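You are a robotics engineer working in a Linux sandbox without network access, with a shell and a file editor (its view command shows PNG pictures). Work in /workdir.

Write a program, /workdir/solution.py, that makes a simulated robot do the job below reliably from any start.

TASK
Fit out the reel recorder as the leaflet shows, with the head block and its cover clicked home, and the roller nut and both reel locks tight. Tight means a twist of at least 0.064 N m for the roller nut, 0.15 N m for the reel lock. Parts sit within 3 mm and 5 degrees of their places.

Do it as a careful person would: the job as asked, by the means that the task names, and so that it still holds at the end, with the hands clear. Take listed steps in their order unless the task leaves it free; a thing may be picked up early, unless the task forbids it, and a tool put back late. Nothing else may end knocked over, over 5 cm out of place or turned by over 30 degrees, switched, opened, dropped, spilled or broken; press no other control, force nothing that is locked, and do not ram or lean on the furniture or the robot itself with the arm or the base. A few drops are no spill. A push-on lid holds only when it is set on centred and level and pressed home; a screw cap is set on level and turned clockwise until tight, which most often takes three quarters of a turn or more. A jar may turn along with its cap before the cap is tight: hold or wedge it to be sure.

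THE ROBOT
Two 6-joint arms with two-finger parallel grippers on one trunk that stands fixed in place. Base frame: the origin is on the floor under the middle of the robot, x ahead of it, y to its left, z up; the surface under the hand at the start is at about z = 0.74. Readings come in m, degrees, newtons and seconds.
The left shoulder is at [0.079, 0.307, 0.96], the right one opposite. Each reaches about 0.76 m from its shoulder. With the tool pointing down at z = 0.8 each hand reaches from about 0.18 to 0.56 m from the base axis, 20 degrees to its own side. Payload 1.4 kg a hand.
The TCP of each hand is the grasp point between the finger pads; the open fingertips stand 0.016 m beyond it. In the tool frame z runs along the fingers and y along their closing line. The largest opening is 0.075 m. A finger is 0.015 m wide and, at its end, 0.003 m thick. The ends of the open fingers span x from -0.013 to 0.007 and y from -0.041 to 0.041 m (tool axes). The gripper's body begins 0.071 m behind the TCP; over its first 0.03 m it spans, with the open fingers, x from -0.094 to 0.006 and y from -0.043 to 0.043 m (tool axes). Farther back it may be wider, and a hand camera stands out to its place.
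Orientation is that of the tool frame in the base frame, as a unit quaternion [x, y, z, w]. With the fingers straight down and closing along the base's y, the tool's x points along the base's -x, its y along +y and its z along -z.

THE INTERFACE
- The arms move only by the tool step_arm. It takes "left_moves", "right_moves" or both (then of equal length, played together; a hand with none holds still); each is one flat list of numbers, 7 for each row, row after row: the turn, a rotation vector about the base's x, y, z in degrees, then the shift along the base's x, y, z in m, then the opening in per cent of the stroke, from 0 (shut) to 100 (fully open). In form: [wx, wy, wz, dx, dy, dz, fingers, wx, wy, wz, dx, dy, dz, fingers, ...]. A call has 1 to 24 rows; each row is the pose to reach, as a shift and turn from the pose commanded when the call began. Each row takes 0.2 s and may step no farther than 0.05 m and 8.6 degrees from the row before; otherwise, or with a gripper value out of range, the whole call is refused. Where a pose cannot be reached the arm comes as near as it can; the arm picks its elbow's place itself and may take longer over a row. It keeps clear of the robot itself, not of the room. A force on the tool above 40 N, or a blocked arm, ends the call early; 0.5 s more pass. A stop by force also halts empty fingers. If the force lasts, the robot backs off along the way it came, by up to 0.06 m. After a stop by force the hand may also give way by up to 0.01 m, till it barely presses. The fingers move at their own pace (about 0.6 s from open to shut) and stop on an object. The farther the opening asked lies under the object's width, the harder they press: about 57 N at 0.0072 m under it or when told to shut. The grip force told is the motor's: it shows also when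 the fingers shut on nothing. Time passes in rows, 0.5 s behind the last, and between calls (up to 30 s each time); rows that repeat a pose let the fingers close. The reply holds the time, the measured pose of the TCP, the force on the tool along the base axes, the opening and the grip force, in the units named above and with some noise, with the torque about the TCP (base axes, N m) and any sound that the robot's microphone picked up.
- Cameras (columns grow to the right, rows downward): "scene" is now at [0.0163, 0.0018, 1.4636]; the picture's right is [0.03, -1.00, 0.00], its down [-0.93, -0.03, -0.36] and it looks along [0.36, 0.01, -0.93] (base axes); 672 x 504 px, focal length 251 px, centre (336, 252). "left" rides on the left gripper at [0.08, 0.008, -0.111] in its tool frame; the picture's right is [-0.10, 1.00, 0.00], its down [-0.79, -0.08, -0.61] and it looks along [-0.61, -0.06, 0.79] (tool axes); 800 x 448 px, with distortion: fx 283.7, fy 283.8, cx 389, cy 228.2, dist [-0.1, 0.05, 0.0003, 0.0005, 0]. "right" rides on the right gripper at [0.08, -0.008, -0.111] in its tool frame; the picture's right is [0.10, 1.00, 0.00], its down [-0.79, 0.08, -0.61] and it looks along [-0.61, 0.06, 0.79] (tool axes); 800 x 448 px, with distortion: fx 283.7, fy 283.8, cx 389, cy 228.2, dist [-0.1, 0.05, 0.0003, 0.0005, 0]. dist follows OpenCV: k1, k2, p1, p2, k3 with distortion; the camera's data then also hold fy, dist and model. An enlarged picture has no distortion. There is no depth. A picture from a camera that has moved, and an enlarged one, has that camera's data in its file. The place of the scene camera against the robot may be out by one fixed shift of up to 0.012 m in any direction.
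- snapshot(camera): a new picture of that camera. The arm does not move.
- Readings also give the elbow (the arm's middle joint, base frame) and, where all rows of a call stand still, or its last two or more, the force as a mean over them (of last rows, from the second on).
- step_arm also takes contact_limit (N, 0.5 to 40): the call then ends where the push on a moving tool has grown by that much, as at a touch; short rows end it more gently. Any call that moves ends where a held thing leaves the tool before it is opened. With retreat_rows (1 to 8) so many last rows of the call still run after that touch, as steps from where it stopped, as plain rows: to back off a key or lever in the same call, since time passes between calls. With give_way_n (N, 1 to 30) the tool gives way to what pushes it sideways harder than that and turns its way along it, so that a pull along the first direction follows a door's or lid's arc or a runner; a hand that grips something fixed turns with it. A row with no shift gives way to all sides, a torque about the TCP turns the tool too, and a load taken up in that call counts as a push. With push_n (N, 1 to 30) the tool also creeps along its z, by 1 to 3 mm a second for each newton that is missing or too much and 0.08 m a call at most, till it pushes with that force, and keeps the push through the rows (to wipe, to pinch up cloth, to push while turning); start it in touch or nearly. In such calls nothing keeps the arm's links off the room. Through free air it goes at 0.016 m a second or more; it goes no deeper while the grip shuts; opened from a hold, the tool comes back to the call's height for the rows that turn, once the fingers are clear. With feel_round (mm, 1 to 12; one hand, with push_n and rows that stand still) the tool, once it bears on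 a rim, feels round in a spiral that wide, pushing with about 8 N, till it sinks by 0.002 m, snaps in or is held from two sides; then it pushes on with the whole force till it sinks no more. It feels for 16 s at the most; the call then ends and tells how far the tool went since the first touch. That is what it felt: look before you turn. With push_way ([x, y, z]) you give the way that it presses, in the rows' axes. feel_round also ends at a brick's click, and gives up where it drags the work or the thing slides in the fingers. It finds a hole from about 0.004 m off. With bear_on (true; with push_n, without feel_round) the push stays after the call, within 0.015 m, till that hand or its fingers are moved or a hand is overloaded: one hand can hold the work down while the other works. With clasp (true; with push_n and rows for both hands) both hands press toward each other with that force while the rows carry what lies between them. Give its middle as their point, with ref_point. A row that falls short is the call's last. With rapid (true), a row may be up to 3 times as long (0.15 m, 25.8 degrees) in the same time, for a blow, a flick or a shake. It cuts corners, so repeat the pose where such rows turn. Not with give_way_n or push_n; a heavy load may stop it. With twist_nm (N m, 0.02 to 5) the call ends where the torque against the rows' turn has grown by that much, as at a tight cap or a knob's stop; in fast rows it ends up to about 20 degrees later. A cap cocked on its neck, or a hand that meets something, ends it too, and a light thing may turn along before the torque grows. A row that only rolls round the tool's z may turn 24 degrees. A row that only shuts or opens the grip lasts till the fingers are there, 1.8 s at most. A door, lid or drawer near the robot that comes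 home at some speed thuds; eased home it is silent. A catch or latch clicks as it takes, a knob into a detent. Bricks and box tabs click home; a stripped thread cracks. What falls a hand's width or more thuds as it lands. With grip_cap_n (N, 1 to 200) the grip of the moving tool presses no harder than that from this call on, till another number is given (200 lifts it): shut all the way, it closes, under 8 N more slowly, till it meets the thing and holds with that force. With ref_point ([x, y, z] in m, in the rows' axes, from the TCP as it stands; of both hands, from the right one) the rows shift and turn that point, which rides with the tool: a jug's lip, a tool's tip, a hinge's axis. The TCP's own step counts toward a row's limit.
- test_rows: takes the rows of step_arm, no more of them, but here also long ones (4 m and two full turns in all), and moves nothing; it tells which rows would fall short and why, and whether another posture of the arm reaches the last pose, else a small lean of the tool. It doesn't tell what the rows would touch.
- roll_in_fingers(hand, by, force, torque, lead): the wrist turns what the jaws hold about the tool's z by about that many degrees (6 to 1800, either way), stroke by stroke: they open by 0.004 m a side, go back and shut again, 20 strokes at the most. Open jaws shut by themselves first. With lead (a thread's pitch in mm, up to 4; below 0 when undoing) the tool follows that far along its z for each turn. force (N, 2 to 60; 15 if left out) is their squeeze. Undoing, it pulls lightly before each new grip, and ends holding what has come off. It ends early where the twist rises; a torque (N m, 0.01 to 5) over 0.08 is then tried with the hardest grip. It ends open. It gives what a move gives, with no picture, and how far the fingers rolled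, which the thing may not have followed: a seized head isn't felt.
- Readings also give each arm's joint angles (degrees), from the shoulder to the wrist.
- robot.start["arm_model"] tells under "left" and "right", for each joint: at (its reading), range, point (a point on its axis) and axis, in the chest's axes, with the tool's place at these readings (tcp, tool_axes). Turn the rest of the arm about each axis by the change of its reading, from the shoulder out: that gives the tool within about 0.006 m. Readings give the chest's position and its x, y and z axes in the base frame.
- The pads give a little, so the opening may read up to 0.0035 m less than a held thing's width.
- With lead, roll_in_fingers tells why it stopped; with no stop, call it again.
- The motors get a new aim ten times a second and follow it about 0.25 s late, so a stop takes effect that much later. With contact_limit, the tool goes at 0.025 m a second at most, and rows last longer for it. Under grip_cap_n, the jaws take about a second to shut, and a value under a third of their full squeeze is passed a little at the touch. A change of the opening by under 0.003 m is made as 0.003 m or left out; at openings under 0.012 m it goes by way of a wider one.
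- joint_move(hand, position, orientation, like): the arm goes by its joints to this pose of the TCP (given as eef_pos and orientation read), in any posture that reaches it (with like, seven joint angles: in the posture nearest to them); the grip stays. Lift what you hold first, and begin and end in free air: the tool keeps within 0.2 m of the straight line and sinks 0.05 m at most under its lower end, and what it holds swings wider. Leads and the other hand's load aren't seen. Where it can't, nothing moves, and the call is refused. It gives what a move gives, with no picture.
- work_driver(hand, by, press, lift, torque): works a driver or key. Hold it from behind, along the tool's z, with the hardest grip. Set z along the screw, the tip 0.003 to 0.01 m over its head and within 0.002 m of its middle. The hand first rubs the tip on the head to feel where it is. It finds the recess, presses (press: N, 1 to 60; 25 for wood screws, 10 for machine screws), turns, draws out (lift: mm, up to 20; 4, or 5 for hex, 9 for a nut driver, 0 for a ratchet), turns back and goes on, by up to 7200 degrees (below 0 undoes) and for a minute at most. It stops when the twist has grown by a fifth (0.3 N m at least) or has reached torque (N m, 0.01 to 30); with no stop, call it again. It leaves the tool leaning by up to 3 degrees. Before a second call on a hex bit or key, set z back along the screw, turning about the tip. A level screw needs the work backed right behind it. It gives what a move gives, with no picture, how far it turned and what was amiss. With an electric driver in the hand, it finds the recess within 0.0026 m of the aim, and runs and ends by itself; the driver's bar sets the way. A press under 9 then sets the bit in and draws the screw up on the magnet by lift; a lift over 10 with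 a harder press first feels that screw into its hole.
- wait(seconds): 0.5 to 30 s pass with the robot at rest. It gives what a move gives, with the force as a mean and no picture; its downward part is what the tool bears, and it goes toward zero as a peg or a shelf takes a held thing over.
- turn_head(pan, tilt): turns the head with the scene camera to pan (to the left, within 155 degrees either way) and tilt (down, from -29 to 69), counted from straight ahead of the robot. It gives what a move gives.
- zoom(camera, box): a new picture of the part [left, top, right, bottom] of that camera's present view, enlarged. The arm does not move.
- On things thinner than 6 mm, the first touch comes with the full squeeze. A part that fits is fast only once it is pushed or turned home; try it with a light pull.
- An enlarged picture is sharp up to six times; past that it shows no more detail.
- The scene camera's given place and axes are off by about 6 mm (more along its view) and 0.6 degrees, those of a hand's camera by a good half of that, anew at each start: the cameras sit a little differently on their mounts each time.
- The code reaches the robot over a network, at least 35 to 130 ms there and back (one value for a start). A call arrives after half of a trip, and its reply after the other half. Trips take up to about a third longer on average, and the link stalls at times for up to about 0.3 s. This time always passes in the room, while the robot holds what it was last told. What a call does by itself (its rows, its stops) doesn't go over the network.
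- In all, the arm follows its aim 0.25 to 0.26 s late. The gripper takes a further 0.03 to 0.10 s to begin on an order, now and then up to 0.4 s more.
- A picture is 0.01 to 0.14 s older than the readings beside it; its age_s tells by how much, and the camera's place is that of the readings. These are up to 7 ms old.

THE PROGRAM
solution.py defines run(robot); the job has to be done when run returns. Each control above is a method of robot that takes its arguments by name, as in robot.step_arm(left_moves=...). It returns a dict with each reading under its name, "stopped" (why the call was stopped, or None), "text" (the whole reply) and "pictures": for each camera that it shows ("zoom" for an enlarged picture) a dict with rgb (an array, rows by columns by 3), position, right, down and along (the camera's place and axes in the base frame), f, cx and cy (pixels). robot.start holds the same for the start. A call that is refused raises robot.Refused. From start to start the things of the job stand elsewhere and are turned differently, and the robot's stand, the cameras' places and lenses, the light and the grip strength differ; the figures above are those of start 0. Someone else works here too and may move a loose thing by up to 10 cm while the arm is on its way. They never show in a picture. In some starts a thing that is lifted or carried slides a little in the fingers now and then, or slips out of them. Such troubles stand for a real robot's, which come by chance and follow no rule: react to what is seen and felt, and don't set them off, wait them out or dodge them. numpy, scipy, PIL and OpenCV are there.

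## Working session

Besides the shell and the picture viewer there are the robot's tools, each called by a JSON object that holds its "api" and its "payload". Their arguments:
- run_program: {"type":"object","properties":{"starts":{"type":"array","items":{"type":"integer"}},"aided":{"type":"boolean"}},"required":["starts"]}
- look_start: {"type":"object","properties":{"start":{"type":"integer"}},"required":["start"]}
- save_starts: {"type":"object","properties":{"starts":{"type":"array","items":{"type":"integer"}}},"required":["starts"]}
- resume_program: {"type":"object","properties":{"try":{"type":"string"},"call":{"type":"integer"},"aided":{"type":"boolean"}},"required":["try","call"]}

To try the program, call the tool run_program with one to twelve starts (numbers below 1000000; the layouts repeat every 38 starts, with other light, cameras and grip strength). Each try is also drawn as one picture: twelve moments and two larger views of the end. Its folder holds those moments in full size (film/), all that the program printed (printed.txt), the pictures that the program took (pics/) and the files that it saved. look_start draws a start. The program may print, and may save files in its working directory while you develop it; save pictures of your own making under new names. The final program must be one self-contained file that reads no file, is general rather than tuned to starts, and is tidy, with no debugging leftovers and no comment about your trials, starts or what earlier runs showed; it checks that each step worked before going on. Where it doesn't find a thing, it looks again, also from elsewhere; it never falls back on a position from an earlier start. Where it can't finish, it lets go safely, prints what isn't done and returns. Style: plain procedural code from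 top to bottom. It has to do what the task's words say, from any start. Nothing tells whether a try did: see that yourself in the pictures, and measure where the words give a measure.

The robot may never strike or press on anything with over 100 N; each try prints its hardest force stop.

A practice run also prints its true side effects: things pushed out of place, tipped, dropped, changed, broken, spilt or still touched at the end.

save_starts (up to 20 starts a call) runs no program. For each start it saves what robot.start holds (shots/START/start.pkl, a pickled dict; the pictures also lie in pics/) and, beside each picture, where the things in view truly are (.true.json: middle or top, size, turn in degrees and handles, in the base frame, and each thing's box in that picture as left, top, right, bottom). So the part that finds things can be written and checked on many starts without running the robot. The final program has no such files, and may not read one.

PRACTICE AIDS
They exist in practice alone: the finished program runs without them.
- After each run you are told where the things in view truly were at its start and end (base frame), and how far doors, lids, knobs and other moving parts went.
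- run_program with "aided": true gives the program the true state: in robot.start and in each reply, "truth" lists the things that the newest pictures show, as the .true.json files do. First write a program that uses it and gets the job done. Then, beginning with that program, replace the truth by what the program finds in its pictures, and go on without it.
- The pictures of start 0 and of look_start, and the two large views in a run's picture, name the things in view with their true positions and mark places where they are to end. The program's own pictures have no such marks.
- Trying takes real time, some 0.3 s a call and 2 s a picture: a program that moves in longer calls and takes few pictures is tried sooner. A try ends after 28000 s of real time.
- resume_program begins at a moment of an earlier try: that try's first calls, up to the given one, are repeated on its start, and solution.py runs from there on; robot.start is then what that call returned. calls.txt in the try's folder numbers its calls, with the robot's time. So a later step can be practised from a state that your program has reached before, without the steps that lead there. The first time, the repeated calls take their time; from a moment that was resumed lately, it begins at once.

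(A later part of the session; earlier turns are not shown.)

View /workdir/tmp/m.png

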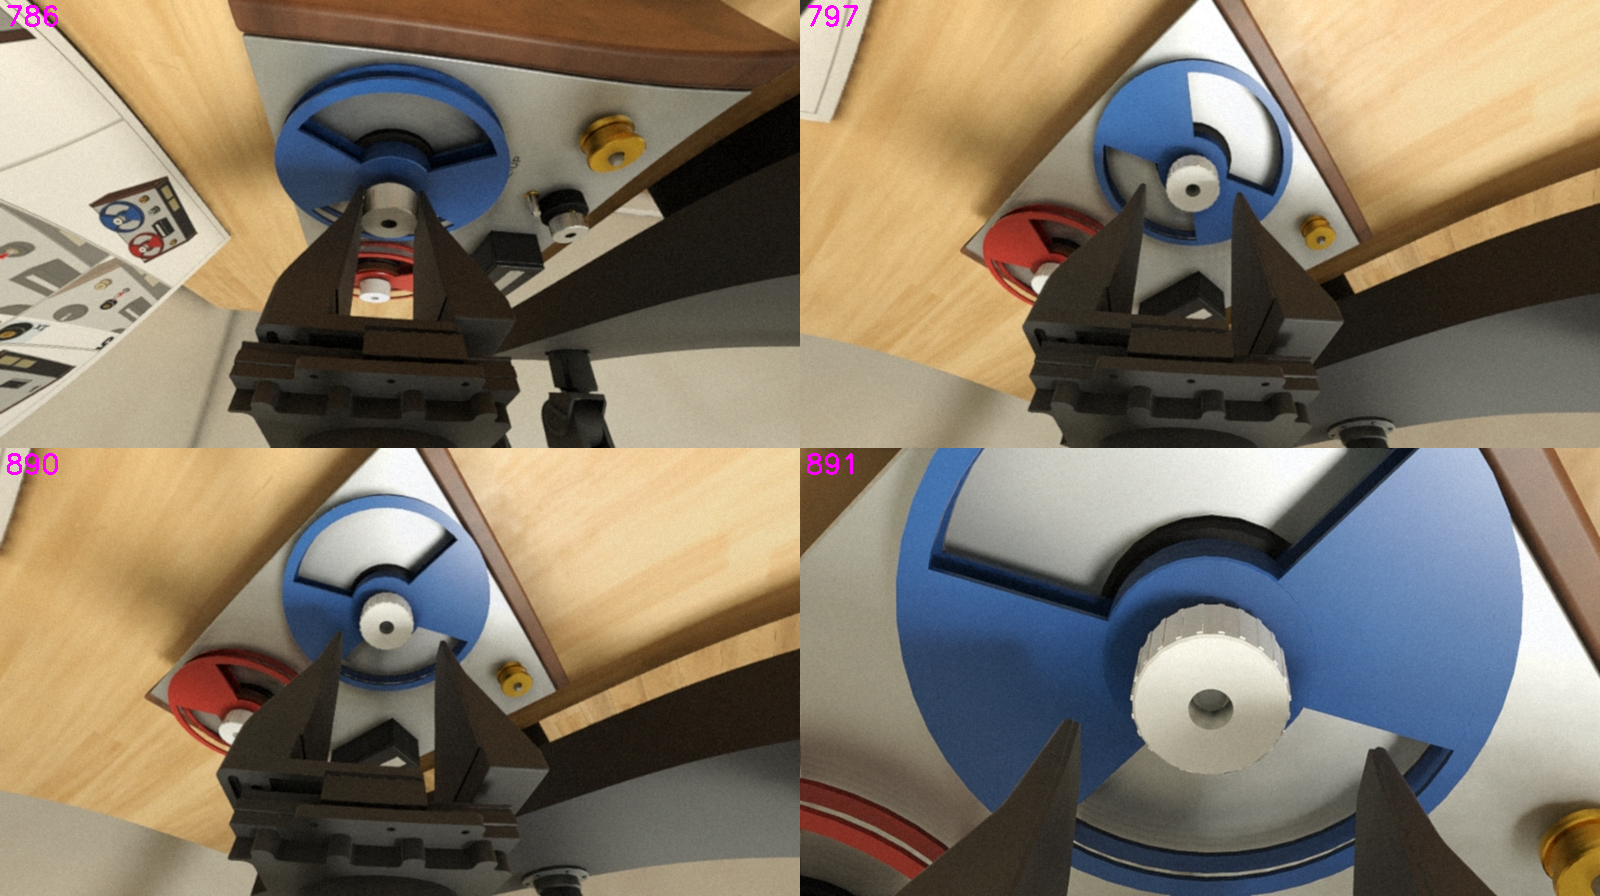

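```bash
cd /workdir; wc -l src/*; cat build.py; cat src/i_handling.py
```

```text
   86 src/a_geometry.py
  144 src/b_shapes.py
  185 src/c_vision.py
  108 src/d_arm.py
  146 src/e_motion.py
  112 src/f_looking.py
  338 src/g_planning.py
  193 src/h_survey.py
  423 src/i_handling.py
  112 src/j_job.py
 1847 total
import glob,sys,re
src=''.join(open(f).read() for f in sorted(glob.glob('/workdir/src/*.py')))
dev=src+open('/workdir/devlib.txt').read()
open('/workdir/core.py','w').write(dev)
mode=sys.argv[1] if len(sys.argv)>1 else ''
if mode=='dev': open('/workdir/solution.py','w').write(dev)
if mode=='final': open('/workdir/solution.py','w').write(''.join(l for l in src.splitlines(True) if not l.rstrip().endswith('# DEV')))


# ---------------------------------------------------------------- taking a part up and setting it down

def held_blockers(arm):
    return placed(plain_shape(arm.held.kind), inv(arm.mount) @ arm.holding, True) if arm.held else []


def see_lying(job, arm, part, reach):
    """Measures a part on the table from the hand above it."""
    rest(job)
    kind, view = part.kind, look(job, arm)
    close = enlarge(job, arm.hand, view, apply(part.pose, box_corners(kind, reach + 0.004)))
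    blockers, guess = view.hand + placed(furniture(job), inv(view.pose)), inv(view.pose) @ part.pose
    yaws = np.arange(-9, 10, 3) * DEG if kind.period else (0.0,)
    flips = (0, math.pi) if kind.period > math.pi else (0,)
    fits = [fit_part(close, kind, guess @ turn("z", flip), [0.01, 0.01, 0.004, 0.015, 0.015, 0.06], blockers, reach, yaws) for flip in flips]
    fit = max(fits, key=lambda each: each.share)
    match = likeness(top_colour(close, kind, fit.pose), top_view(job, [view], 0.006).table, kind.colour)
    pose = view.pose @ fit.pose
    note("  lying", part.name, [round(each.share, 2) for each in fits], fit.count, "match", round(match, 2), tw(inv(part.pose) @ pose), "z", round(pose[2, 3], 4))  # DEV
    if fit.share < (0.5 if match > 0.02 else 0.8) or abs(pose[2, 3] - job.table) > 0.012:
        return False
    part.pose = upright(*pose[:3, 3], heading(pose))
    return True


def see_held(job, arm, view):
    """Measures how the part lies in the fingers; looks farther round if it has slid."""
    kind = arm.held.kind
    close = enlarge(job, arm.hand, view, apply(held_pose(arm), box_corners(kind, 0.008)))
    guess, spread = inv(arm.mount) @ arm.holding, [0.003] * 3 + [0.05] * 3
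    fit = fit_part(close, kind, guess, spread, view.hand, 0.003)
    if fit.share < 0.7:
        for tip in (-20, -10, 0, 10, 20):
            other = fit_part(close, kind, inv(arm.mount) @ turn("y", tip * DEG) @ arm.holding, spread, view.hand, 0.01)
            fit = max(fit, other, key=lambda each: each.share - 0.05 * (each is other))
    note("  held", round(fit.share, 2), fit.count, tw(inv(guess) @ fit.pose))  # DEV
    if fit.share > 0.45:
        arm.holding = arm.mount @ fit.pose
    return fit.share > 0.45


def take_hold(job, arm, pose, hold, force):
    """Closes the fingers on a part that stands at this pose."""
    arm.hold = hold
    straight(job, arm, pose @ hold.tool, 0.008)
    if (tool_pose(arm) - pose @ hold.tool)[2, 3] > BLOCKED:
        return False
    settle(job, arm, pose, inv(hold.tool), (0.0015, 0.0018, 1.5 * DEG, hold.slack), tries=3)
    arm.holding = inv(hold.tool)
    arm.holding[[0, 2], 3] = (inv(tool_pose(arm)) @ pose)[[0, 2], 3]
    grip(job, arm, 0, grip_cap_n=force)
    trace(job, arm, "gripped")  # DEV
    return has_part(arm)


def let_go(job, arm, rise=0.035):
    arm.held = None
    grip(job, arm, max(arm.hold.opening, arm.opening + 0.008))
    take_bearings(job, arm)
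    straight(job, arm, shift(0, 0, rise) @ tool_pose(arm), 0.012)
    rest(job)


def look_closer(job, arm, part, tool, reach):
    """Measures a part that is to be reached with this tool pose; if it does not show, its place becomes unknown."""
    if see_lying(job, arm, part, reach):
        return True
    avoid(job, arm, tool)
    part.pose = None
    return False


def pick_up(job, part, plan):
    """Takes a part from the table.  Where it is not found, or is lost, its place becomes unknown."""
    arm, hold, part.pose = plan.arm, plan.hold, plan.pose
    tool = part.pose @ hold.tool
    make_room(job, arm)
    arm.fingers = 100 * hold.opening / STROKE
    if not travel(job, arm, shift(0, 0, 0.05) @ tool):
        avoid(job, arm, tool)
        return False
    for reach in (0.025, 0.005):
        if not look_closer(job, arm, part, tool, reach) or abs(wrap(heading(part.pose) - heading(plan.pose))) > 30 * DEG:
            return False
        if angles_for(arm, part.pose @ hold.tool)[2] < min(22 * DEG, angles_for(arm, tool)[2] - 4 * DEG):
            return False
        if reach > 0.01:
            above = shift(0, 0, part.kind.height - part.kind.low + 0.005) @ part.pose
            straight(job, arm, above @ hold.tool)
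            settle(job, arm, above, inv(hold.tool), (0.002, 0.003, 1.5 * DEG, hold.slack))
    lying, part.pose = part.pose, None
    if take_hold(job, arm, lying, hold, 30):
        arm.held, arm.source = part, upright(*lying[:2, 3], job.table, heading(lying))
        straight(job, arm, shift(0, 0, 0.025) @ tool_pose(arm))
        rest(job)
        if has_part(arm) and see_held(job, arm, look(job, arm)):
            return True
        straight(job, arm, shift(0, 0, -0.025) @ tool_pose(arm))
    avoid(job, arm, tool)
    let_go(job, arm)
    return False


def drag(job, part, plan):
    """Draws a part over the table with the shut fingers hooked behind it."""
    arm, tips = plan.arm, shift(0, 0, 0.016)

    def tools():
        return drag_tools(arm, part, plan.stop, plan.style[None])[:, 0]

    def over(height):
        first = tools()[0]
        return shift(0, 0, (part.pose - first @ tips)[2, 3] + part.kind.height + height) @ first

    make_room(job, arm)
    arm.fingers = 0.0
    send(job, arm, [arm.aim] * 4, grip_cap_n=10)
    travel(job, arm, over(0.04))
    for reach, height in ((0.02, 0.015), (0.006, 0.006)):
        if not look_closer(job, arm, part, tools()[0], reach):
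            return
        straight(job, arm, over(height), 0.008)
    settle(job, arm, over(0.006) @ tips, tips, (0.0015, 0.004, 4 * DEG, 5 * DEG), tries=4)
    straight(job, arm, tools()[0], 0.003, down=0.5)
    path, back = tools(), (part.pose - plan.stop)[:2, 3]
    if (tool_pose(arm) - path[0])[2, 3] < BLOCKED:
        follow(job, arm, within_reach(arm, path, LEAST_BEND / 2), 0.005, down=1.0)
        part.pose = plan.stop
    straight(job, arm, shift(*back / norm(back) * 0.004, 0.05) @ tool_pose(arm), 0.01)
    avoid(job, arm, path[0])
    if not see_lying(job, arm, part, 0.03):
        part.pose = None


def set_down(job, arm, spot):
    """Stands the held part on the table."""
    part = arm.held
    travel(job, arm, shift(0, 0, 0.02) @ spot @ inv(arm.holding))
    rest(job)
    if has_part(arm):
        see_held(job, arm, look(job, arm))
        straight(job, arm, shift(0, 0, -0.004) @ spot @ inv(arm.holding), 0.005, down=1.5)
        part.pose = upright(*held_pose(arm)[:2, 3], job.table, heading(held_pose(arm)))
    let_go(job, arm)


# ---------------------------------------------------------------- putting a part on its pin

def press_home(job, arm, part, seat, least=14):
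    """Slides the held part down its pin and presses it on, harder and harder; tells whether it got down or clicked."""
    goal = shift(0, 0, THREAD_TURNS * part.lead) @ seat
    goal = goal @ turn("z", heading(inv(goal) @ held_pose(arm)) * part.kind.round) @ inv(arm.holding)
    straight(job, arm, goal, 0.004, down=2)
    angles = within_reach(arm, goal, LEAST_BEND / 2)
    if part.clicks:
        arm.fingers = 0.0
        send(job, arm, [arm.aim] * 3, grip_cap_n=200)
    for force in (6,) if part.lead else (8, 14, 20, 26, 32, 38, 44):
        finished = part.clicks and job.clicked or press(job, arm, angles, force)
        short = (tool_pose(arm) - goal)[2, 3] + GIVE * force
        home = job.clicked if part.clicks else short < 0.0025 if part.lead else short < 0.004 and force >= least
        note("  press", force, tw(inv(goal @ arm.holding) @ held_pose(arm)), job.clicked, home)  # DEV
        if home or not finished:
            break
    press(job, arm, angles if home else arm.angles, 0)
    rest(job)
    return job.clicked if part.clicks else home


def see_seat(job, arm, view, seat, reach=0.0):
    """Places the seat by the deck in this picture, which also goes into the calibration if it was searched for."""
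    fit = sight_deck(job, view, reach, held_blockers(arm))
    if fit and reach:
        calibrate(job, arm, view, fit)
    if fit:
        seat.pose = view.pose @ fit.pose @ seat.on_deck
    return fit is not None


def over_seat(part, seat, height):
    """The part's pose so high over its pin, and over the head block where it is to cover that."""
    return shift(0, 0, max(part.pin, BLOCK_TOP) - part.seat[2, 3] + height) @ seat.pose


def choose_seat(job, arm, part):
    """The held part's seat, turned as suits the arm; None if the arm cannot get the part there."""
    poses, unlike = seat_options(job, part)
    things, tools = obstacles(job, part), poses @ inv(arm.holding)
    costs = np.minimum(pose_costs(job, arm, tools, arm.hold.opening, things, 0.035),
                       pose_costs(job, arm, poses @ arm.hold.tool, arm.hold.opening, things, 0.035) + 2)
    costs += unlike + 1.2 * np.cos(angles_for(arm, tools)[:, 5]) ** 2 * (not part.kind.period)
    pose = poses[costs.argmin()]
    seat = SimpleNamespace(pose=pose, on_deck=inv(job.recorder) @ pose, rise=part.pin - part.seat[2, 3], tried=[], drift=np.zeros(2))
    return seat if costs.min() < np.inf else None


def bring_over_seat(job, arm, part):
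    """Carries the part to above its pin and gives its seat; None if the part is lost or the deck does not show."""
    for attempt in range(2):
        seat = choose_seat(job, arm, part)
        make_room(job, arm)
        if seat is None or not travel(job, arm, over_seat(part, seat, 0.025) @ inv(arm.holding)):
            return None
        rest(job)
        view = look(job, arm)
        if not has_part(arm) or not see_held(job, arm, view):
            return None
        if see_seat(job, arm, view, seat, 0.015):
            return seat
        avoid(job, arm, seat.pose @ inv(arm.holding))
        follow_recorder(job)
    return None


def dip(job, arm, seat, spot, allowed):
    """Lines the part up by sight and lowers it onto the pin with the shoulder alone, which keeps the other joints' play out of it."""
    slope = jacobian(arm, arm.angles, held_pose(arm)[:3, 3])[:3, 1]
    slant, top = slope[:2] / slope[2], shift(*spot, seat.rise)
    for attempt in range(5):
        limits = (allowed * (1 + attempt / 6), 0.0017, 1.2 * DEG, arm.hold.slack / 2)
        if not settle(job, arm, shift(*slant * HOVER, HOVER) @ seat.pose @ top, arm.holding, limits, slant, 3) and attempt:
            break
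        see_seat(job, arm, look(job, arm), seat)
    note("  lined up", attempt, "roll %.0f" % (arm.angles[5] / DEG))  # DEV
    drop = (held_pose(arm) - seat.pose @ top)[2, 3] + 0.002
    follow(job, arm, [arm.angles - [0, drop / slope[2], 0, 0, 0, 0]], 0.003)
    press(job, arm, arm.angles, 4)


def see_contact(job, arm, seat):
    """Where the held part's foot is, counted from the top of the pin; None if it has slid in the fingers."""
    view, before = look(job, arm), arm.holding
    see_seat(job, arm, view, seat)
    see_held(job, arm, view)
    old, new = (apply(inv(arm.mount) @ holding, [0, 0, arm.held.kind.height]) for holding in (before, arm.holding))
    if not has_part(arm) or norm(np.cross(old, new)) / norm(old) > 0.0007:
        return None
    arm.holding = before
    note("CONTACT", arm.held.name, tw(inv(seat.pose @ shift(0, 0, seat.rise)) @ held_pose(arm)))  # DEV
    return (inv(seat.pose) @ held_pose(arm))[:3, 3] - [0, 0, seat.rise]


def lift_off(job, arm, seat, height):
    """Raises the held part straight up to this height over the top of the pin."""
    straight(job, arm, shift(0, 0, max(0.0, (seat.pose - held_pose(arm))[2, 3] + seat.rise + height)) @ tool_pose(arm), 0.006)


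def likeliest_spot(seat, ray):
    """Where the pin most likely is, after the spots tried in vain; sight is least sure along the camera's ray."""
    ticks = np.arange(-4, 4.1, 0.25) * MM
    spots = np.stack(np.meshgrid(ticks, ticks), -1).reshape(-1, 2)
    along = (ray @ seat.pose[:3, :2]) / ray[2]
    doubt = 0.0007 ** 2 * np.eye(2) + 0.0005 ** 2 * np.outer(along, along)
    chance = (1 + (spots @ inv(doubt) * spots).sum(1) / 6) ** -4
    for tried in seat.tried:
        chance *= 1 - 0.9 * np.exp(-(norm(spots - tried, axis=1) / 0.001) ** 4)
    return spots[chance.argmax()]


def find_pin(job, arm, part, seat):
    """Gets the part started on its pin.

    One camera tells poorly how far off the held part is, so the part is first stood on the
    pin's top beside its hole: there its height, and with that its distance, is known.
    """
    dip(job, arm, seat, (0.004, 0), 0.001)
    foot = see_contact(job, arm, seat)
    if foot is None or abs(foot[2] - 0.001) > 0.005:
        return foot is not None and foot[2] < 0 and norm(foot[:2]) < 0.005
    ray = (held_pose(arm) - tool_pose(arm) @ arm.mount)[:3, 3]
    arm.holding = inv(tool_pose(arm)) @ shift(*-ray * foot[2] / ray[2]) @ held_pose(arm)
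    for _ in range(5):
        spot = likeliest_spot(seat, ray)
        note("SPOT", spot * 1000, seat.drift * 1000)  # DEV
        lift_off(job, arm, seat, HOVER)
        dip(job, arm, seat, spot - seat.drift, 0.0005)
        foot = see_contact(job, arm, seat)
        if foot is not None and foot[2] > -0.002 and norm(foot[:2] - spot) < 0.0012:
            press(job, arm, arm.angles, 20 if part.clicks else 10)
            press(job, arm, arm.angles, 0)
            if part.clicks and job.clicked:
                return True
            foot = see_contact(job, arm, seat)
        if foot is None or foot[2] < -0.002:
            return foot is not None and norm(foot[:2]) < 0.004
        seat.tried.append(foot[:2])
        seat.drift = np.clip(seat.drift + 0.5 * (foot[:2] - spot), -0.003, 0.003)
    return False


def put_on(job, arm, part):
    """Gets the held part onto its pin and presses it down."""
    seat = bring_over_seat(job, arm, part)
    if seat is None:
        return False
    straight(job, arm, over_seat(part, seat, 0.008) @ inv(arm.holding), 0.008)
    settle(job, arm, over_seat(part, seat, 0.008), arm.holding, (0.0015, 0.003, 1.5 * DEG, arm.hold.slack), tries=3)
    see_seat(job, arm, look(job, arm), seat)
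    for _ in range(2):
        job.clicked = False
        straight(job, arm, seat.pose @ shift(0, 0, seat.rise + 0.007) @ inv(arm.holding), 0.005)
        if find_pin(job, arm, part, seat):
            part.home = press_home(job, arm, part, seat.pose)
            if part.home or not part.lead:
                part.seat = seat.on_deck @ turn("z", heading(inv(seat.pose) @ held_pose(arm)) * part.kind.round)
                return True
        lift_off(job, arm, seat, 0.007)
        if not has_part(arm) or not see_held(job, arm, look(job, arm)):
            break
    avoid(job, arm, tool_pose(arm))
    lift_off(job, arm, seat, 0.035)
    return False


def see_fitted(job, arm, part):
    """Where a part that was let go stands against its seat, and where the seat is; None if it is not on its pin."""
    view, rise = look(job, arm), part.pin - part.seat[2, 3]
    seat = inv(view.pose) @ job.recorder @ part.seat
    part.seated = False
    others = placed(deck_shape(job), inv(view.pose) @ job.recorder, True)
    deck = sight_deck(job, view, 0.01, placed(plain_shape(part.kind), seat @ shift(0, 0, THREAD_TURNS * part.lead / 2), True))
    seat, play = (deck.pose @ part.seat, 0.0003) if deck else (seat, 0.002)
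    close = enlarge(job, arm.hand, view, apply(view.pose @ seat, box_corners(part.kind, 0.012)))
    fits = []
    for play in (play, 0.003):
        spread = [play, play, 0.004, 0.02, 0.02, 0.1 if part.kind.period else 1e-4]
        fits += [refine([close], part.kind.shape, seat @ shift(0, 0, height), spread, view.hand + others, (4, 3, 2, 1.5, 1, 0.6, 0.4))
                 for height in np.arange(0, rise + 0.001, 0.0025)]
        fit = max(fits, key=lambda each: each.share)
        if fit.share > 0.55:
            break
    note("FITTED", part.name, round(fit.share, 2), fit.count, tw(inv(seat) @ fit.pose), part.home)  # DEV
    part.seated = fit.share > 0.4
    return SimpleNamespace(seat=view.pose @ seat, height=np.clip((inv(seat) @ fit.pose)[2, 3], 0, rise)) if part.seated else None


def check_fitted(job, arm, part):
    """Looks for a part on its pin from where the hand is, and then from other sides."""
    seen = see_fitted(job, arm, part)
    for _ in range(2):
        if seen is None:
            avoid(job, arm, tool_pose(arm))
            tools = look_alikes(job.recorder @ part.seat, 0) @ arm.hold.tool
            tool = tools[pose_costs(job, arm, tools, arm.hold.opening, obstacles(job, part), 0.035).argmin()]
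            travel(job, arm, shift(0, 0, 0.04) @ tool)
            rest(job)
            seen = see_fitted(job, arm, part)
    return seen


def press_again(job, part, plan):
    """Takes hold of a part that is not home, and presses it harder."""
    arm = plan.arm
    note("PRESS", arm.hand, round(plan.hold.pitch / DEG), round(plan.cost, 1))  # DEV
    make_room(job, arm)
    arm.hold, arm.fingers, job.clicked = plan.hold, 100 * plan.hold.opening / STROKE, False
    travel(job, arm, shift(0, 0, 0.035) @ job.recorder @ part.seat @ plan.turned @ plan.hold.tool)
    rest(job)
    seen = see_fitted(job, arm, part)
    if seen and take_hold(job, arm, seen.seat @ shift(0, 0, seen.height) @ plan.turned, plan.hold, 30):
        part.home = press_home(job, arm, part, seen.seat @ plan.turned, 20)
    if not part.home:
        avoid(job, arm, tool_pose(arm))
    let_go(job, arm)


# ---------------------------------------------------------------- screwing

def swing(job, arm, axis, tool, first, last, drop=0.0, **options):
    """Turns the tool round an upright axis from one heading to another."""
    shares = np.linspace(0, 1, int(abs(first - last) / (5 * DEG)) + 2)[1:]
    poses = np.array([shift(0, 0, -drop * share) @ axis @ turn("z", first + (last - first) * share) @ tool for share in shares])
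    return follow(job, arm, within_reach(arm, poses, LEAST_BEND / 2), **options)


def stroke(job, arm, part, plan, axis):
    """Turns the gripped nut as far as the wrist or the twist allows, and lets go of it; gives the angle and whether the twist ended it."""
    tool, middle = plan.hold.tool, plan.first - plan.span / 2
    begin = middle + wrap(heading(inv(axis) @ tool_pose(arm) @ inv(tool)) - middle)
    swing(job, arm, axis, tool, begin, plan.first - plan.span, part.lead * plan.span / (2 * math.pi), down=2, twist_nm=1.5 * part.torque)
    end = middle + wrap(heading(inv(axis) @ tool_pose(arm) @ inv(tool)) - middle)
    stalled = "torque" in (job.reply["stopped"] or "")
    note("  stroke", stalled, "turned %.0f total %.0f" % ((begin - end) / DEG, (part.turned + begin - end) / DEG), job.reply[arm.hand + "_ft_torque"], job.reply["stopped"])  # DEV
    grip(job, arm, plan.hold.opening - 0.004)
    take_bearings(job, arm)
    swing(job, arm, axis, tool, end, plan.first)
    return begin - end, stalled


def screw_down(job, part):
    """Turns a nut down stroke by stroke, till fresh grips cannot turn it with well over the twist asked for.

    The twist also rises by chance, so the more of the thread is left, the more stalls in a row it takes.
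    """
    plan = plan_strokes(job, part)
    if plan is None:
        return False
    arm, thread, stalls = plan.arm, THREAD_TURNS * 2 * math.pi, 0
    note("STROKES", arm.hand, round(plan.hold.pitch / DEG), round(plan.span / DEG), round(plan.cost, 1))  # DEV
    make_room(job, arm)
    arm.hold, arm.fingers = plan.hold, 100 * plan.hold.opening / STROKE
    travel(job, arm, job.recorder @ part.seat @ shift(0, 0, 0.035) @ turn("z", plan.first) @ plan.hold.tool)
    rest(job)
    seen = check_fitted(job, arm, part)
    if seen is None:
        return False
    foot, tight = upright(*seen.seat[:3, 3], heading(seen.seat)), False
    travel(job, arm, foot @ shift(0, 0, 0.035) @ turn("z", plan.first) @ plan.hold.tool)
    for _ in range(int(1.3 * thread / plan.span) + 4):
        axis = foot @ shift(0, 0, part.lead * max(0.0, thread - part.turned) / (2 * math.pi))
        if tight or not take_hold(job, arm, axis @ turn("z", plan.first), plan.hold, 25):
            break
        angle, stalled = stroke(job, arm, part, plan, axis)
        part.turned += angle
        stalls = stalled * (1 + stalls * (angle < 35 * DEG))
        tight = stalls >= (2 if part.turned > thread - 10 * DEG else 3 if part.turned > thread - 160 * DEG else 5)
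    if not tight:
        avoid(job, arm, tool_pose(arm))
    let_go(job, arm)
    seen = check_fitted(job, arm, part)
    return tight and seen is not None and (part.turned > 0.9 * thread or seen.height < 0.003)
```

```bash
cd /workdir; cat src/j_job.py; cat src/b_shapes.py
```

```text
# ---------------------------------------------------------------- the job

def set_up(robot):
    job = SimpleNamespace(robot=robot, reply=robot.start, arms=[make_arm(robot.start, hand) for hand in HANDS], table=TABLE_HEIGHT,
                          recorder=None, leaflet=None, scene_fix=np.eye(4), calibration=np.zeros(21), clicked=False, poor_views=[])
    job.parts = [SimpleNamespace(name=name, kind=KINDS[name], seat=shift(*np.array(seat) * MM), pin=pin * MM, lead=lead * MM, torque=torque,
                                 clicks=name.startswith("head"), pose=None, seated=False, home=False, turned=0.0, done=False)
                 for name, seat, pin, lead, torque in STEPS]
    for arm in job.arms:
        fit_mount(arm, prepare(robot.start["pictures"][arm.hand]))
    return job


def choose_twin(job, part):
    """Of two like parts, takes for this seat the one that makes both moves easier."""
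    twin = next((other for other in loose_parts(job) if other is not part and other.kind is part.kind and other.pose is not None), None)
    if twin:
        before = plan_move(job, part).cost + plan_move(job, twin).cost
        part.pose, twin.pose = twin.pose, part.pose
        if plan_move(job, part).cost + plan_move(job, twin).cost > before:
            part.pose, twin.pose = twin.pose, part.pose


def bring(job, part):
    """One go at getting a part from the table onto its pin; gives the arm that did it."""
    if part.pose is None and not find_again(job, part):
        return None
    choose_twin(job, part)
    plan = plan_move(job, part)
    note("PLAN", part.name, plan.arm.hand, plan.hold and round(plan.hold.pitch / DEG), round(plan.cost, 1), plan.stop is not None, "call", job.robot.n)  # DEV
    if not np.isfinite(plan.cost):
        part.pose = None
    elif plan.hold is None:
        drag(job, part, plan)
    elif not pick_up(job, part, plan):
        return None
    elif plan.stop is not None:
        set_down(job, plan.arm, plan.stop)
    elif put_on(job, plan.arm, part):
        let_go(job, plan.arm)
        return plan.arm
    else:
        put_back(job, plan.arm)
    return None


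def put_back(job, arm):
    if has_part(arm):
        set_down(job, arm, arm.source)
    else:
        let_go(job, arm)


def make_fast(job, arm, part):
    """Screws a part on its pin tight, or sees to it that it is home."""
    if part.lead:
        part.seated = True
        return any(part.seated and screw_down(job, part) for _ in range(3))
    for attempt in range(4):
        seen = check_fitted(job, arm, part)
        if seen is None or part.home and (part.clicks or attempt or seen.height < 0.0065):
            return seen is not None
        plan = plan_press(job, part)
        if attempt == 3 or not np.isfinite(plan.cost):
            break
        press_again(job, part, plan)
        arm = plan.arm
    return False


def install(job, part):
    for _ in range(8):
        if job.robot.n > 2200: break  # DEV
        arm = bring(job, part)
        if arm and make_fast(job, arm, part):
            return True
        if part.seated:
            break
    return False


def do_steps(job):
    if not survey_furniture(job) or not calibrate_arms(job):
        print("The recorder or its leaflet was not found.")
        return
    survey_parts(job, job.parts)
    corners = [part.pose[:2, 3] for part in job.parts if part.pose is not None]
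    job.ground = ConvexHull(np.vstack(corners + [recorder_body(job)[0].points[:, :2]])).equations
    for part in job.parts:
        part.done = install(job, part)
        report(job, part)  # DEV
        if not part.done:
            return


def run(robot):
    robot = Counter(robot)  # DEV
    job = set_up(robot)
    try:
        do_steps(job)
    except robot.Refused as refusal:
        print(f"The robot refused a call: {refusal}")
    for arm in job.arms:
        if arm.held:
            put_back(job, arm)
        elif arm.hold and has_part(arm):
            let_go(job, arm)
        park(job, arm)
    undone = [part.name for part in job.parts if not part.done]
    print("Not done: " + ", ".join(undone) if undone else "All parts are fitted.")


# ---------------------------------------------------------------- shapes (given in mm)
# A shape is a list of convex solids and flat loops.  "dark" is +1 where an outline is darker
# inside than outside, -1 where it is lighter, 0 where any change of colour will do, and None
# for a solid that only hides other things.

def circle(x, y, radius, z, count=36, first=0.0, last=360.0):
    angles = np.linspace(first, last, count, endpoint=last - first < 360) * DEG
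    return np.c_[x + radius * np.cos(angles), y + radius * np.sin(angles), np.full(count, z)]


def rectangle(x, y, half_x, half_y, z):
    return np.array([[x + a * half_x, y + b * half_y, z] for a, b in ((-1, -1), (1, -1), (1, 1), (-1, 1))], float)


def solid(corners, dark=0):
    points = np.vstack(corners) * MM
    planes = np.unique(ConvexHull(points).equations.round(7), axis=0)
    return SimpleNamespace(points=points, planes=planes, dark=dark, closed=True)


def loop(points, dark=0, closed=True, lip=0.0):
    """An edge on a face that looks up; its inside lies to the left of its run.  From outside, the foot of its lip shows instead."""
    return SimpleNamespace(points=np.array(points, float) * MM, planes=None, dark=dark, closed=closed, lip=lip * MM)


def drum(x, y, profile, dark=0, count=36):
    return solid([circle(x, y, radius, z, count) for radius, z in profile], dark)


def slab(x, y, half_x, half_y, bottom, top, dark=0, bevel=0.0):
    corners = [rectangle(x, y, half_x, half_y, bottom), rectangle(x, y, half_x, half_y, top - bevel)]
    return solid(corners + [rectangle(x, y, half_x - bevel, half_y - bevel, top)], dark)


def placed(shape, pose, hidden=False):
    """The shape in another frame; if hidden, only what it covers up."""
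    result = []
    for piece in shape:
        if piece.planes is None and hidden:
            continue
        planes = None if piece.planes is None else piece.planes @ inv(pose)
        result.append(SimpleNamespace(**dict(vars(piece), points=apply(pose, piece.points), planes=planes, dark=None if hidden else piece.dark)))
    return result


def post(x, y, radius, bottom, top):
    return drum(x, y, [(radius + 0.3, bottom), (radius + 0.3, top)], None, 10)


DECK_HEIGHT = 0.070
POSTS = ((-77, 43, 6, 31), (77, 43, 6, 31), (-77, 43, 26, 6), (77, 43, 26, 6), (-117, -62, 5, 24), (117, -62, 5, 24),
         (61, -74, 5, 27), (61, -54, 4, 17), (-48, -66, 5, 18), (-8, -66, 5, 18))
DECK = [
    loop([(141, -104, 0), (141, 104, 0)], -1, False), loop([(-141, 104, 0), (-141, -104, 0)], -1, False),
    loop([(135, 111.1, 0), (-135, 111.1, 0)], 0, False, 3.5), loop([(-135, -110, 0), (135, -110, 0)], 0, False, 3),
    slab(-28, -66, 36, 17, 0, 6, 1, 1), post(-48, -66, 3, 6, 18), post(-8, -66, 2, 6, 18),
    post(61, -74, 3, 4, 27), post(61, -54, 3.5, 0, 17),
    *(drum(x, 43, [(25.9, 0), (25.9, 5), (24.9, 6)], 1) for x in (-77, 77)),
    *(post(x, 43, 4, 6, 31) for x in (-77, 77)),
    *(drum(x, y, [(7.9, 0), (7.9, 3), (6.9, 4)], 1, 24) for x, y in ((-117, -62), (117, -62), (61, -74))),
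    *(post(x, -62, 3, 4, 24) for x in (-117, 117)),
]


LEAFLET = [loop([(-212, 0, 2), (212, 0, 2), (212, 139, 274), (-212, 139, 274)], -1)]
LEAFLET_LEAN = 27 * DEG


def reel_shape():
    shape = [loop(circle(0, 0, 64.2, 12, 72)), loop(circle(0, 0, 4.25, 12, 20)), drum(0, 0, [(22.7, 0), (22.7, 12)], None, 20)]
    for middle in (0, 180):
        window = np.vstack([circle(0, 0, 58.1, 12, 20, middle - 53, middle + 53), circle(0, 0, 22.7, 12, 12, middle - 48, middle + 48)[::-1]])
        blade = np.vstack([circle(0, 0, 63.7, 12, 6, middle + 53, middle + 127), circle(0, 0, 22, 12, 2, middle + 48, middle + 132)])
        shape += [loop(window), solid([blade, blade - [0, 0, 12]], None)]
    return shape


def kind(shape, size, period, grips, low, colour, ring):
    """Size: half length, half width and height.  Period: the turn after which the part looks the same.
    Grips: (heading of the closing line, width).  Low: the finger tips' height over the part's foot.
    The colour shows on a ring of this radius on the top.
    """
    return SimpleNamespace(shape=shape, half=np.array(size[:2]) * MM, height=size[2] * MM, round=size[0] == size[1], period=period * DEG,
                           grips=[(angle * DEG, width * MM) for angle, width in grips], low=low * MM, colour=colour, ring=ring)


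# Colours are given against the table's, as logarithms: lightness, red over green, blue over green.
WOOD, BLACK = (0, 0, 0), (-1.65, -0.17, 0.3)
KINDS = {
    "guide roller": kind(
        [drum(0, 0, [(11.33, 0.3), (11.33, 3.2)]), drum(0, 0, [(9.2, 2), (9.2, 12)], None, 16), drum(0, 0, [(11.3, 12.5), (11.3, 15.4)], None),
         loop(circle(0, 0, 10.75, 16), 1), loop(circle(0, 0, 10.75, 3.85), 1), loop(circle(0, 0, 3.35, 16, 20))],
        (11, 11, 16), 0, [(0, 22)], 2.5, (-0.6, 0.1, -0.9), 7.5),
    "pinch roller": kind(
        [drum(0, 0, [(14.42, 0.5), (14.42, 11.3), (13.7, 12)], 1), loop(circle(0, 0, 6.6, 12, 24), -1), loop(circle(0, 0, 3.35, 12, 20))],
        (14, 14, 12), 0, [(0, 28)], 2.5, BLACK, 10.5),
    "roller nut": kind(
        [drum(0, 0, [(10.6, 3.8), (10.6, 13)]), loop(circle(0, 0, 9.85, 14)), loop(circle(0, 0, 3.35, 14, 20))],
        (10, 10, 14), 0, [(0, 20)], 3.5, (0.1, -0.17, 0.29), 7),
    "reel lock": kind(
        [drum(0, 0, [(15.25, 4.1), (15.25, 16.8), (14.3, 18)]), loop(circle(0, 0, 14.85, 17.4), -1), loop(circle(0, 0, 4.35, 18, 20), 1)],
        (15, 15, 18), 0, [(0, 29)], 4.5, (0.36, -0.21, 0.35), 9.5),
    "head block": kind(
        [slab(0, 1.6, 30, 10.4, 0, 19), loop(rectangle(0, 1.6, 30, 10.4, 19)), slab(0, -11, 23, 3, 3, 16, None),
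         loop(circle(-20, 0, 3.33, 19, 20), 1), loop(circle(20, 0, 2.35, 19, 16), 1)],
        (30, 14, 19), 360, [(90, 26), (0, 60)], 4.5, (-0.6, -0.77, -0.15), 7.5),
    "head cover": kind(
        [slab(0, 0, 39.4, 20.4, 0.3, 32, 1, 0.6), loop(rectangle(0, 0, 34, 6.25, 32), -1)],
        (39.5, 20.5, 32), 180, [(90, 41)], 12, (-1.3, -0.14, 0.27), 16),
    "red reel": kind(reel_shape(), (64, 64, 12), 180, [(0, 47)], 2.5, (-0.55, 0.87, 0.19), 15),
    "blue reel": kind(reel_shape(), (64, 64, 12), 180, [(0, 45)], 2.5, (-0.5, -0.7, 0.87), 15),
}
PLAIN_REEL = [loop(circle(0, 0, 64.2, 12, 72)), drum(0, 0, [(64.2, 0.2), (64.2, 11.8)], 0, 72)]

# A finger's cross-sections from its tip: z, front x, back x, thickness.
FINGER = ((16, 6, -4.6, 1.9), (14.5, 7, -7.5, 2.4), (-9.8, 7, -25, 6.6), (-30, 7, -38.4, 14.6), (-70, 7, -90, 30))


def finger_piece(side, opening, levels, spare, dark):
    corners = [(x, side * (opening / MM / 2 + y), z + spare) for z, front, back, thick in levels
               for x in (front + spare, back - spare) for y in (-spare, thick + spare)]
    return solid([corners], dark)


def finger_shape(opening):
    return [finger_piece(side, opening, *piece) for side in (-1, 1) for piece in ((FINGER[:3], 0, 1), (FINGER[2:], 1, None))]


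def hand_shape(opening):
    """What fingers and gripper body hide, in the tool frame."""
    fingers = [finger_piece(side, opening, levels, 0.8, None) for side in (-1, 1) for levels in (FINGER[:3], FINGER[2:])]
    return fingers + [slab(-44, 0, 56, 52, -130, -66, None)]


# The leaflet's steps: kind, seat on the deck (mm), top of the pin that it goes over (mm), thread pitch (mm), twist (N m).
STEPS = (("guide roller", (-117, -62, 4), 24, 0, 0), ("guide roller", (117, -62, 4), 24, 0, 0),
         ("head block", (-28, -66, 6), 18, 0, 0), ("head cover", (-28, -66, 0), 6, 0, 0),
         ("pinch roller", (61, -74, 4), 27, 0, 0), ("roller nut", (61, -74, 16), 27, 1.0, 0.064),
         ("red reel", (-77, 43, 6), 31, 0, 0), ("blue reel", (77, 43, 6), 31, 0, 0),
         ("reel lock", (-77, 43, 18), 31, 1.25, 0.15), ("reel lock", (77, 43, 18), 31, 1.25, 0.15))
THREAD_TURNS = 6
BLOCK_TOP = 0.025
```

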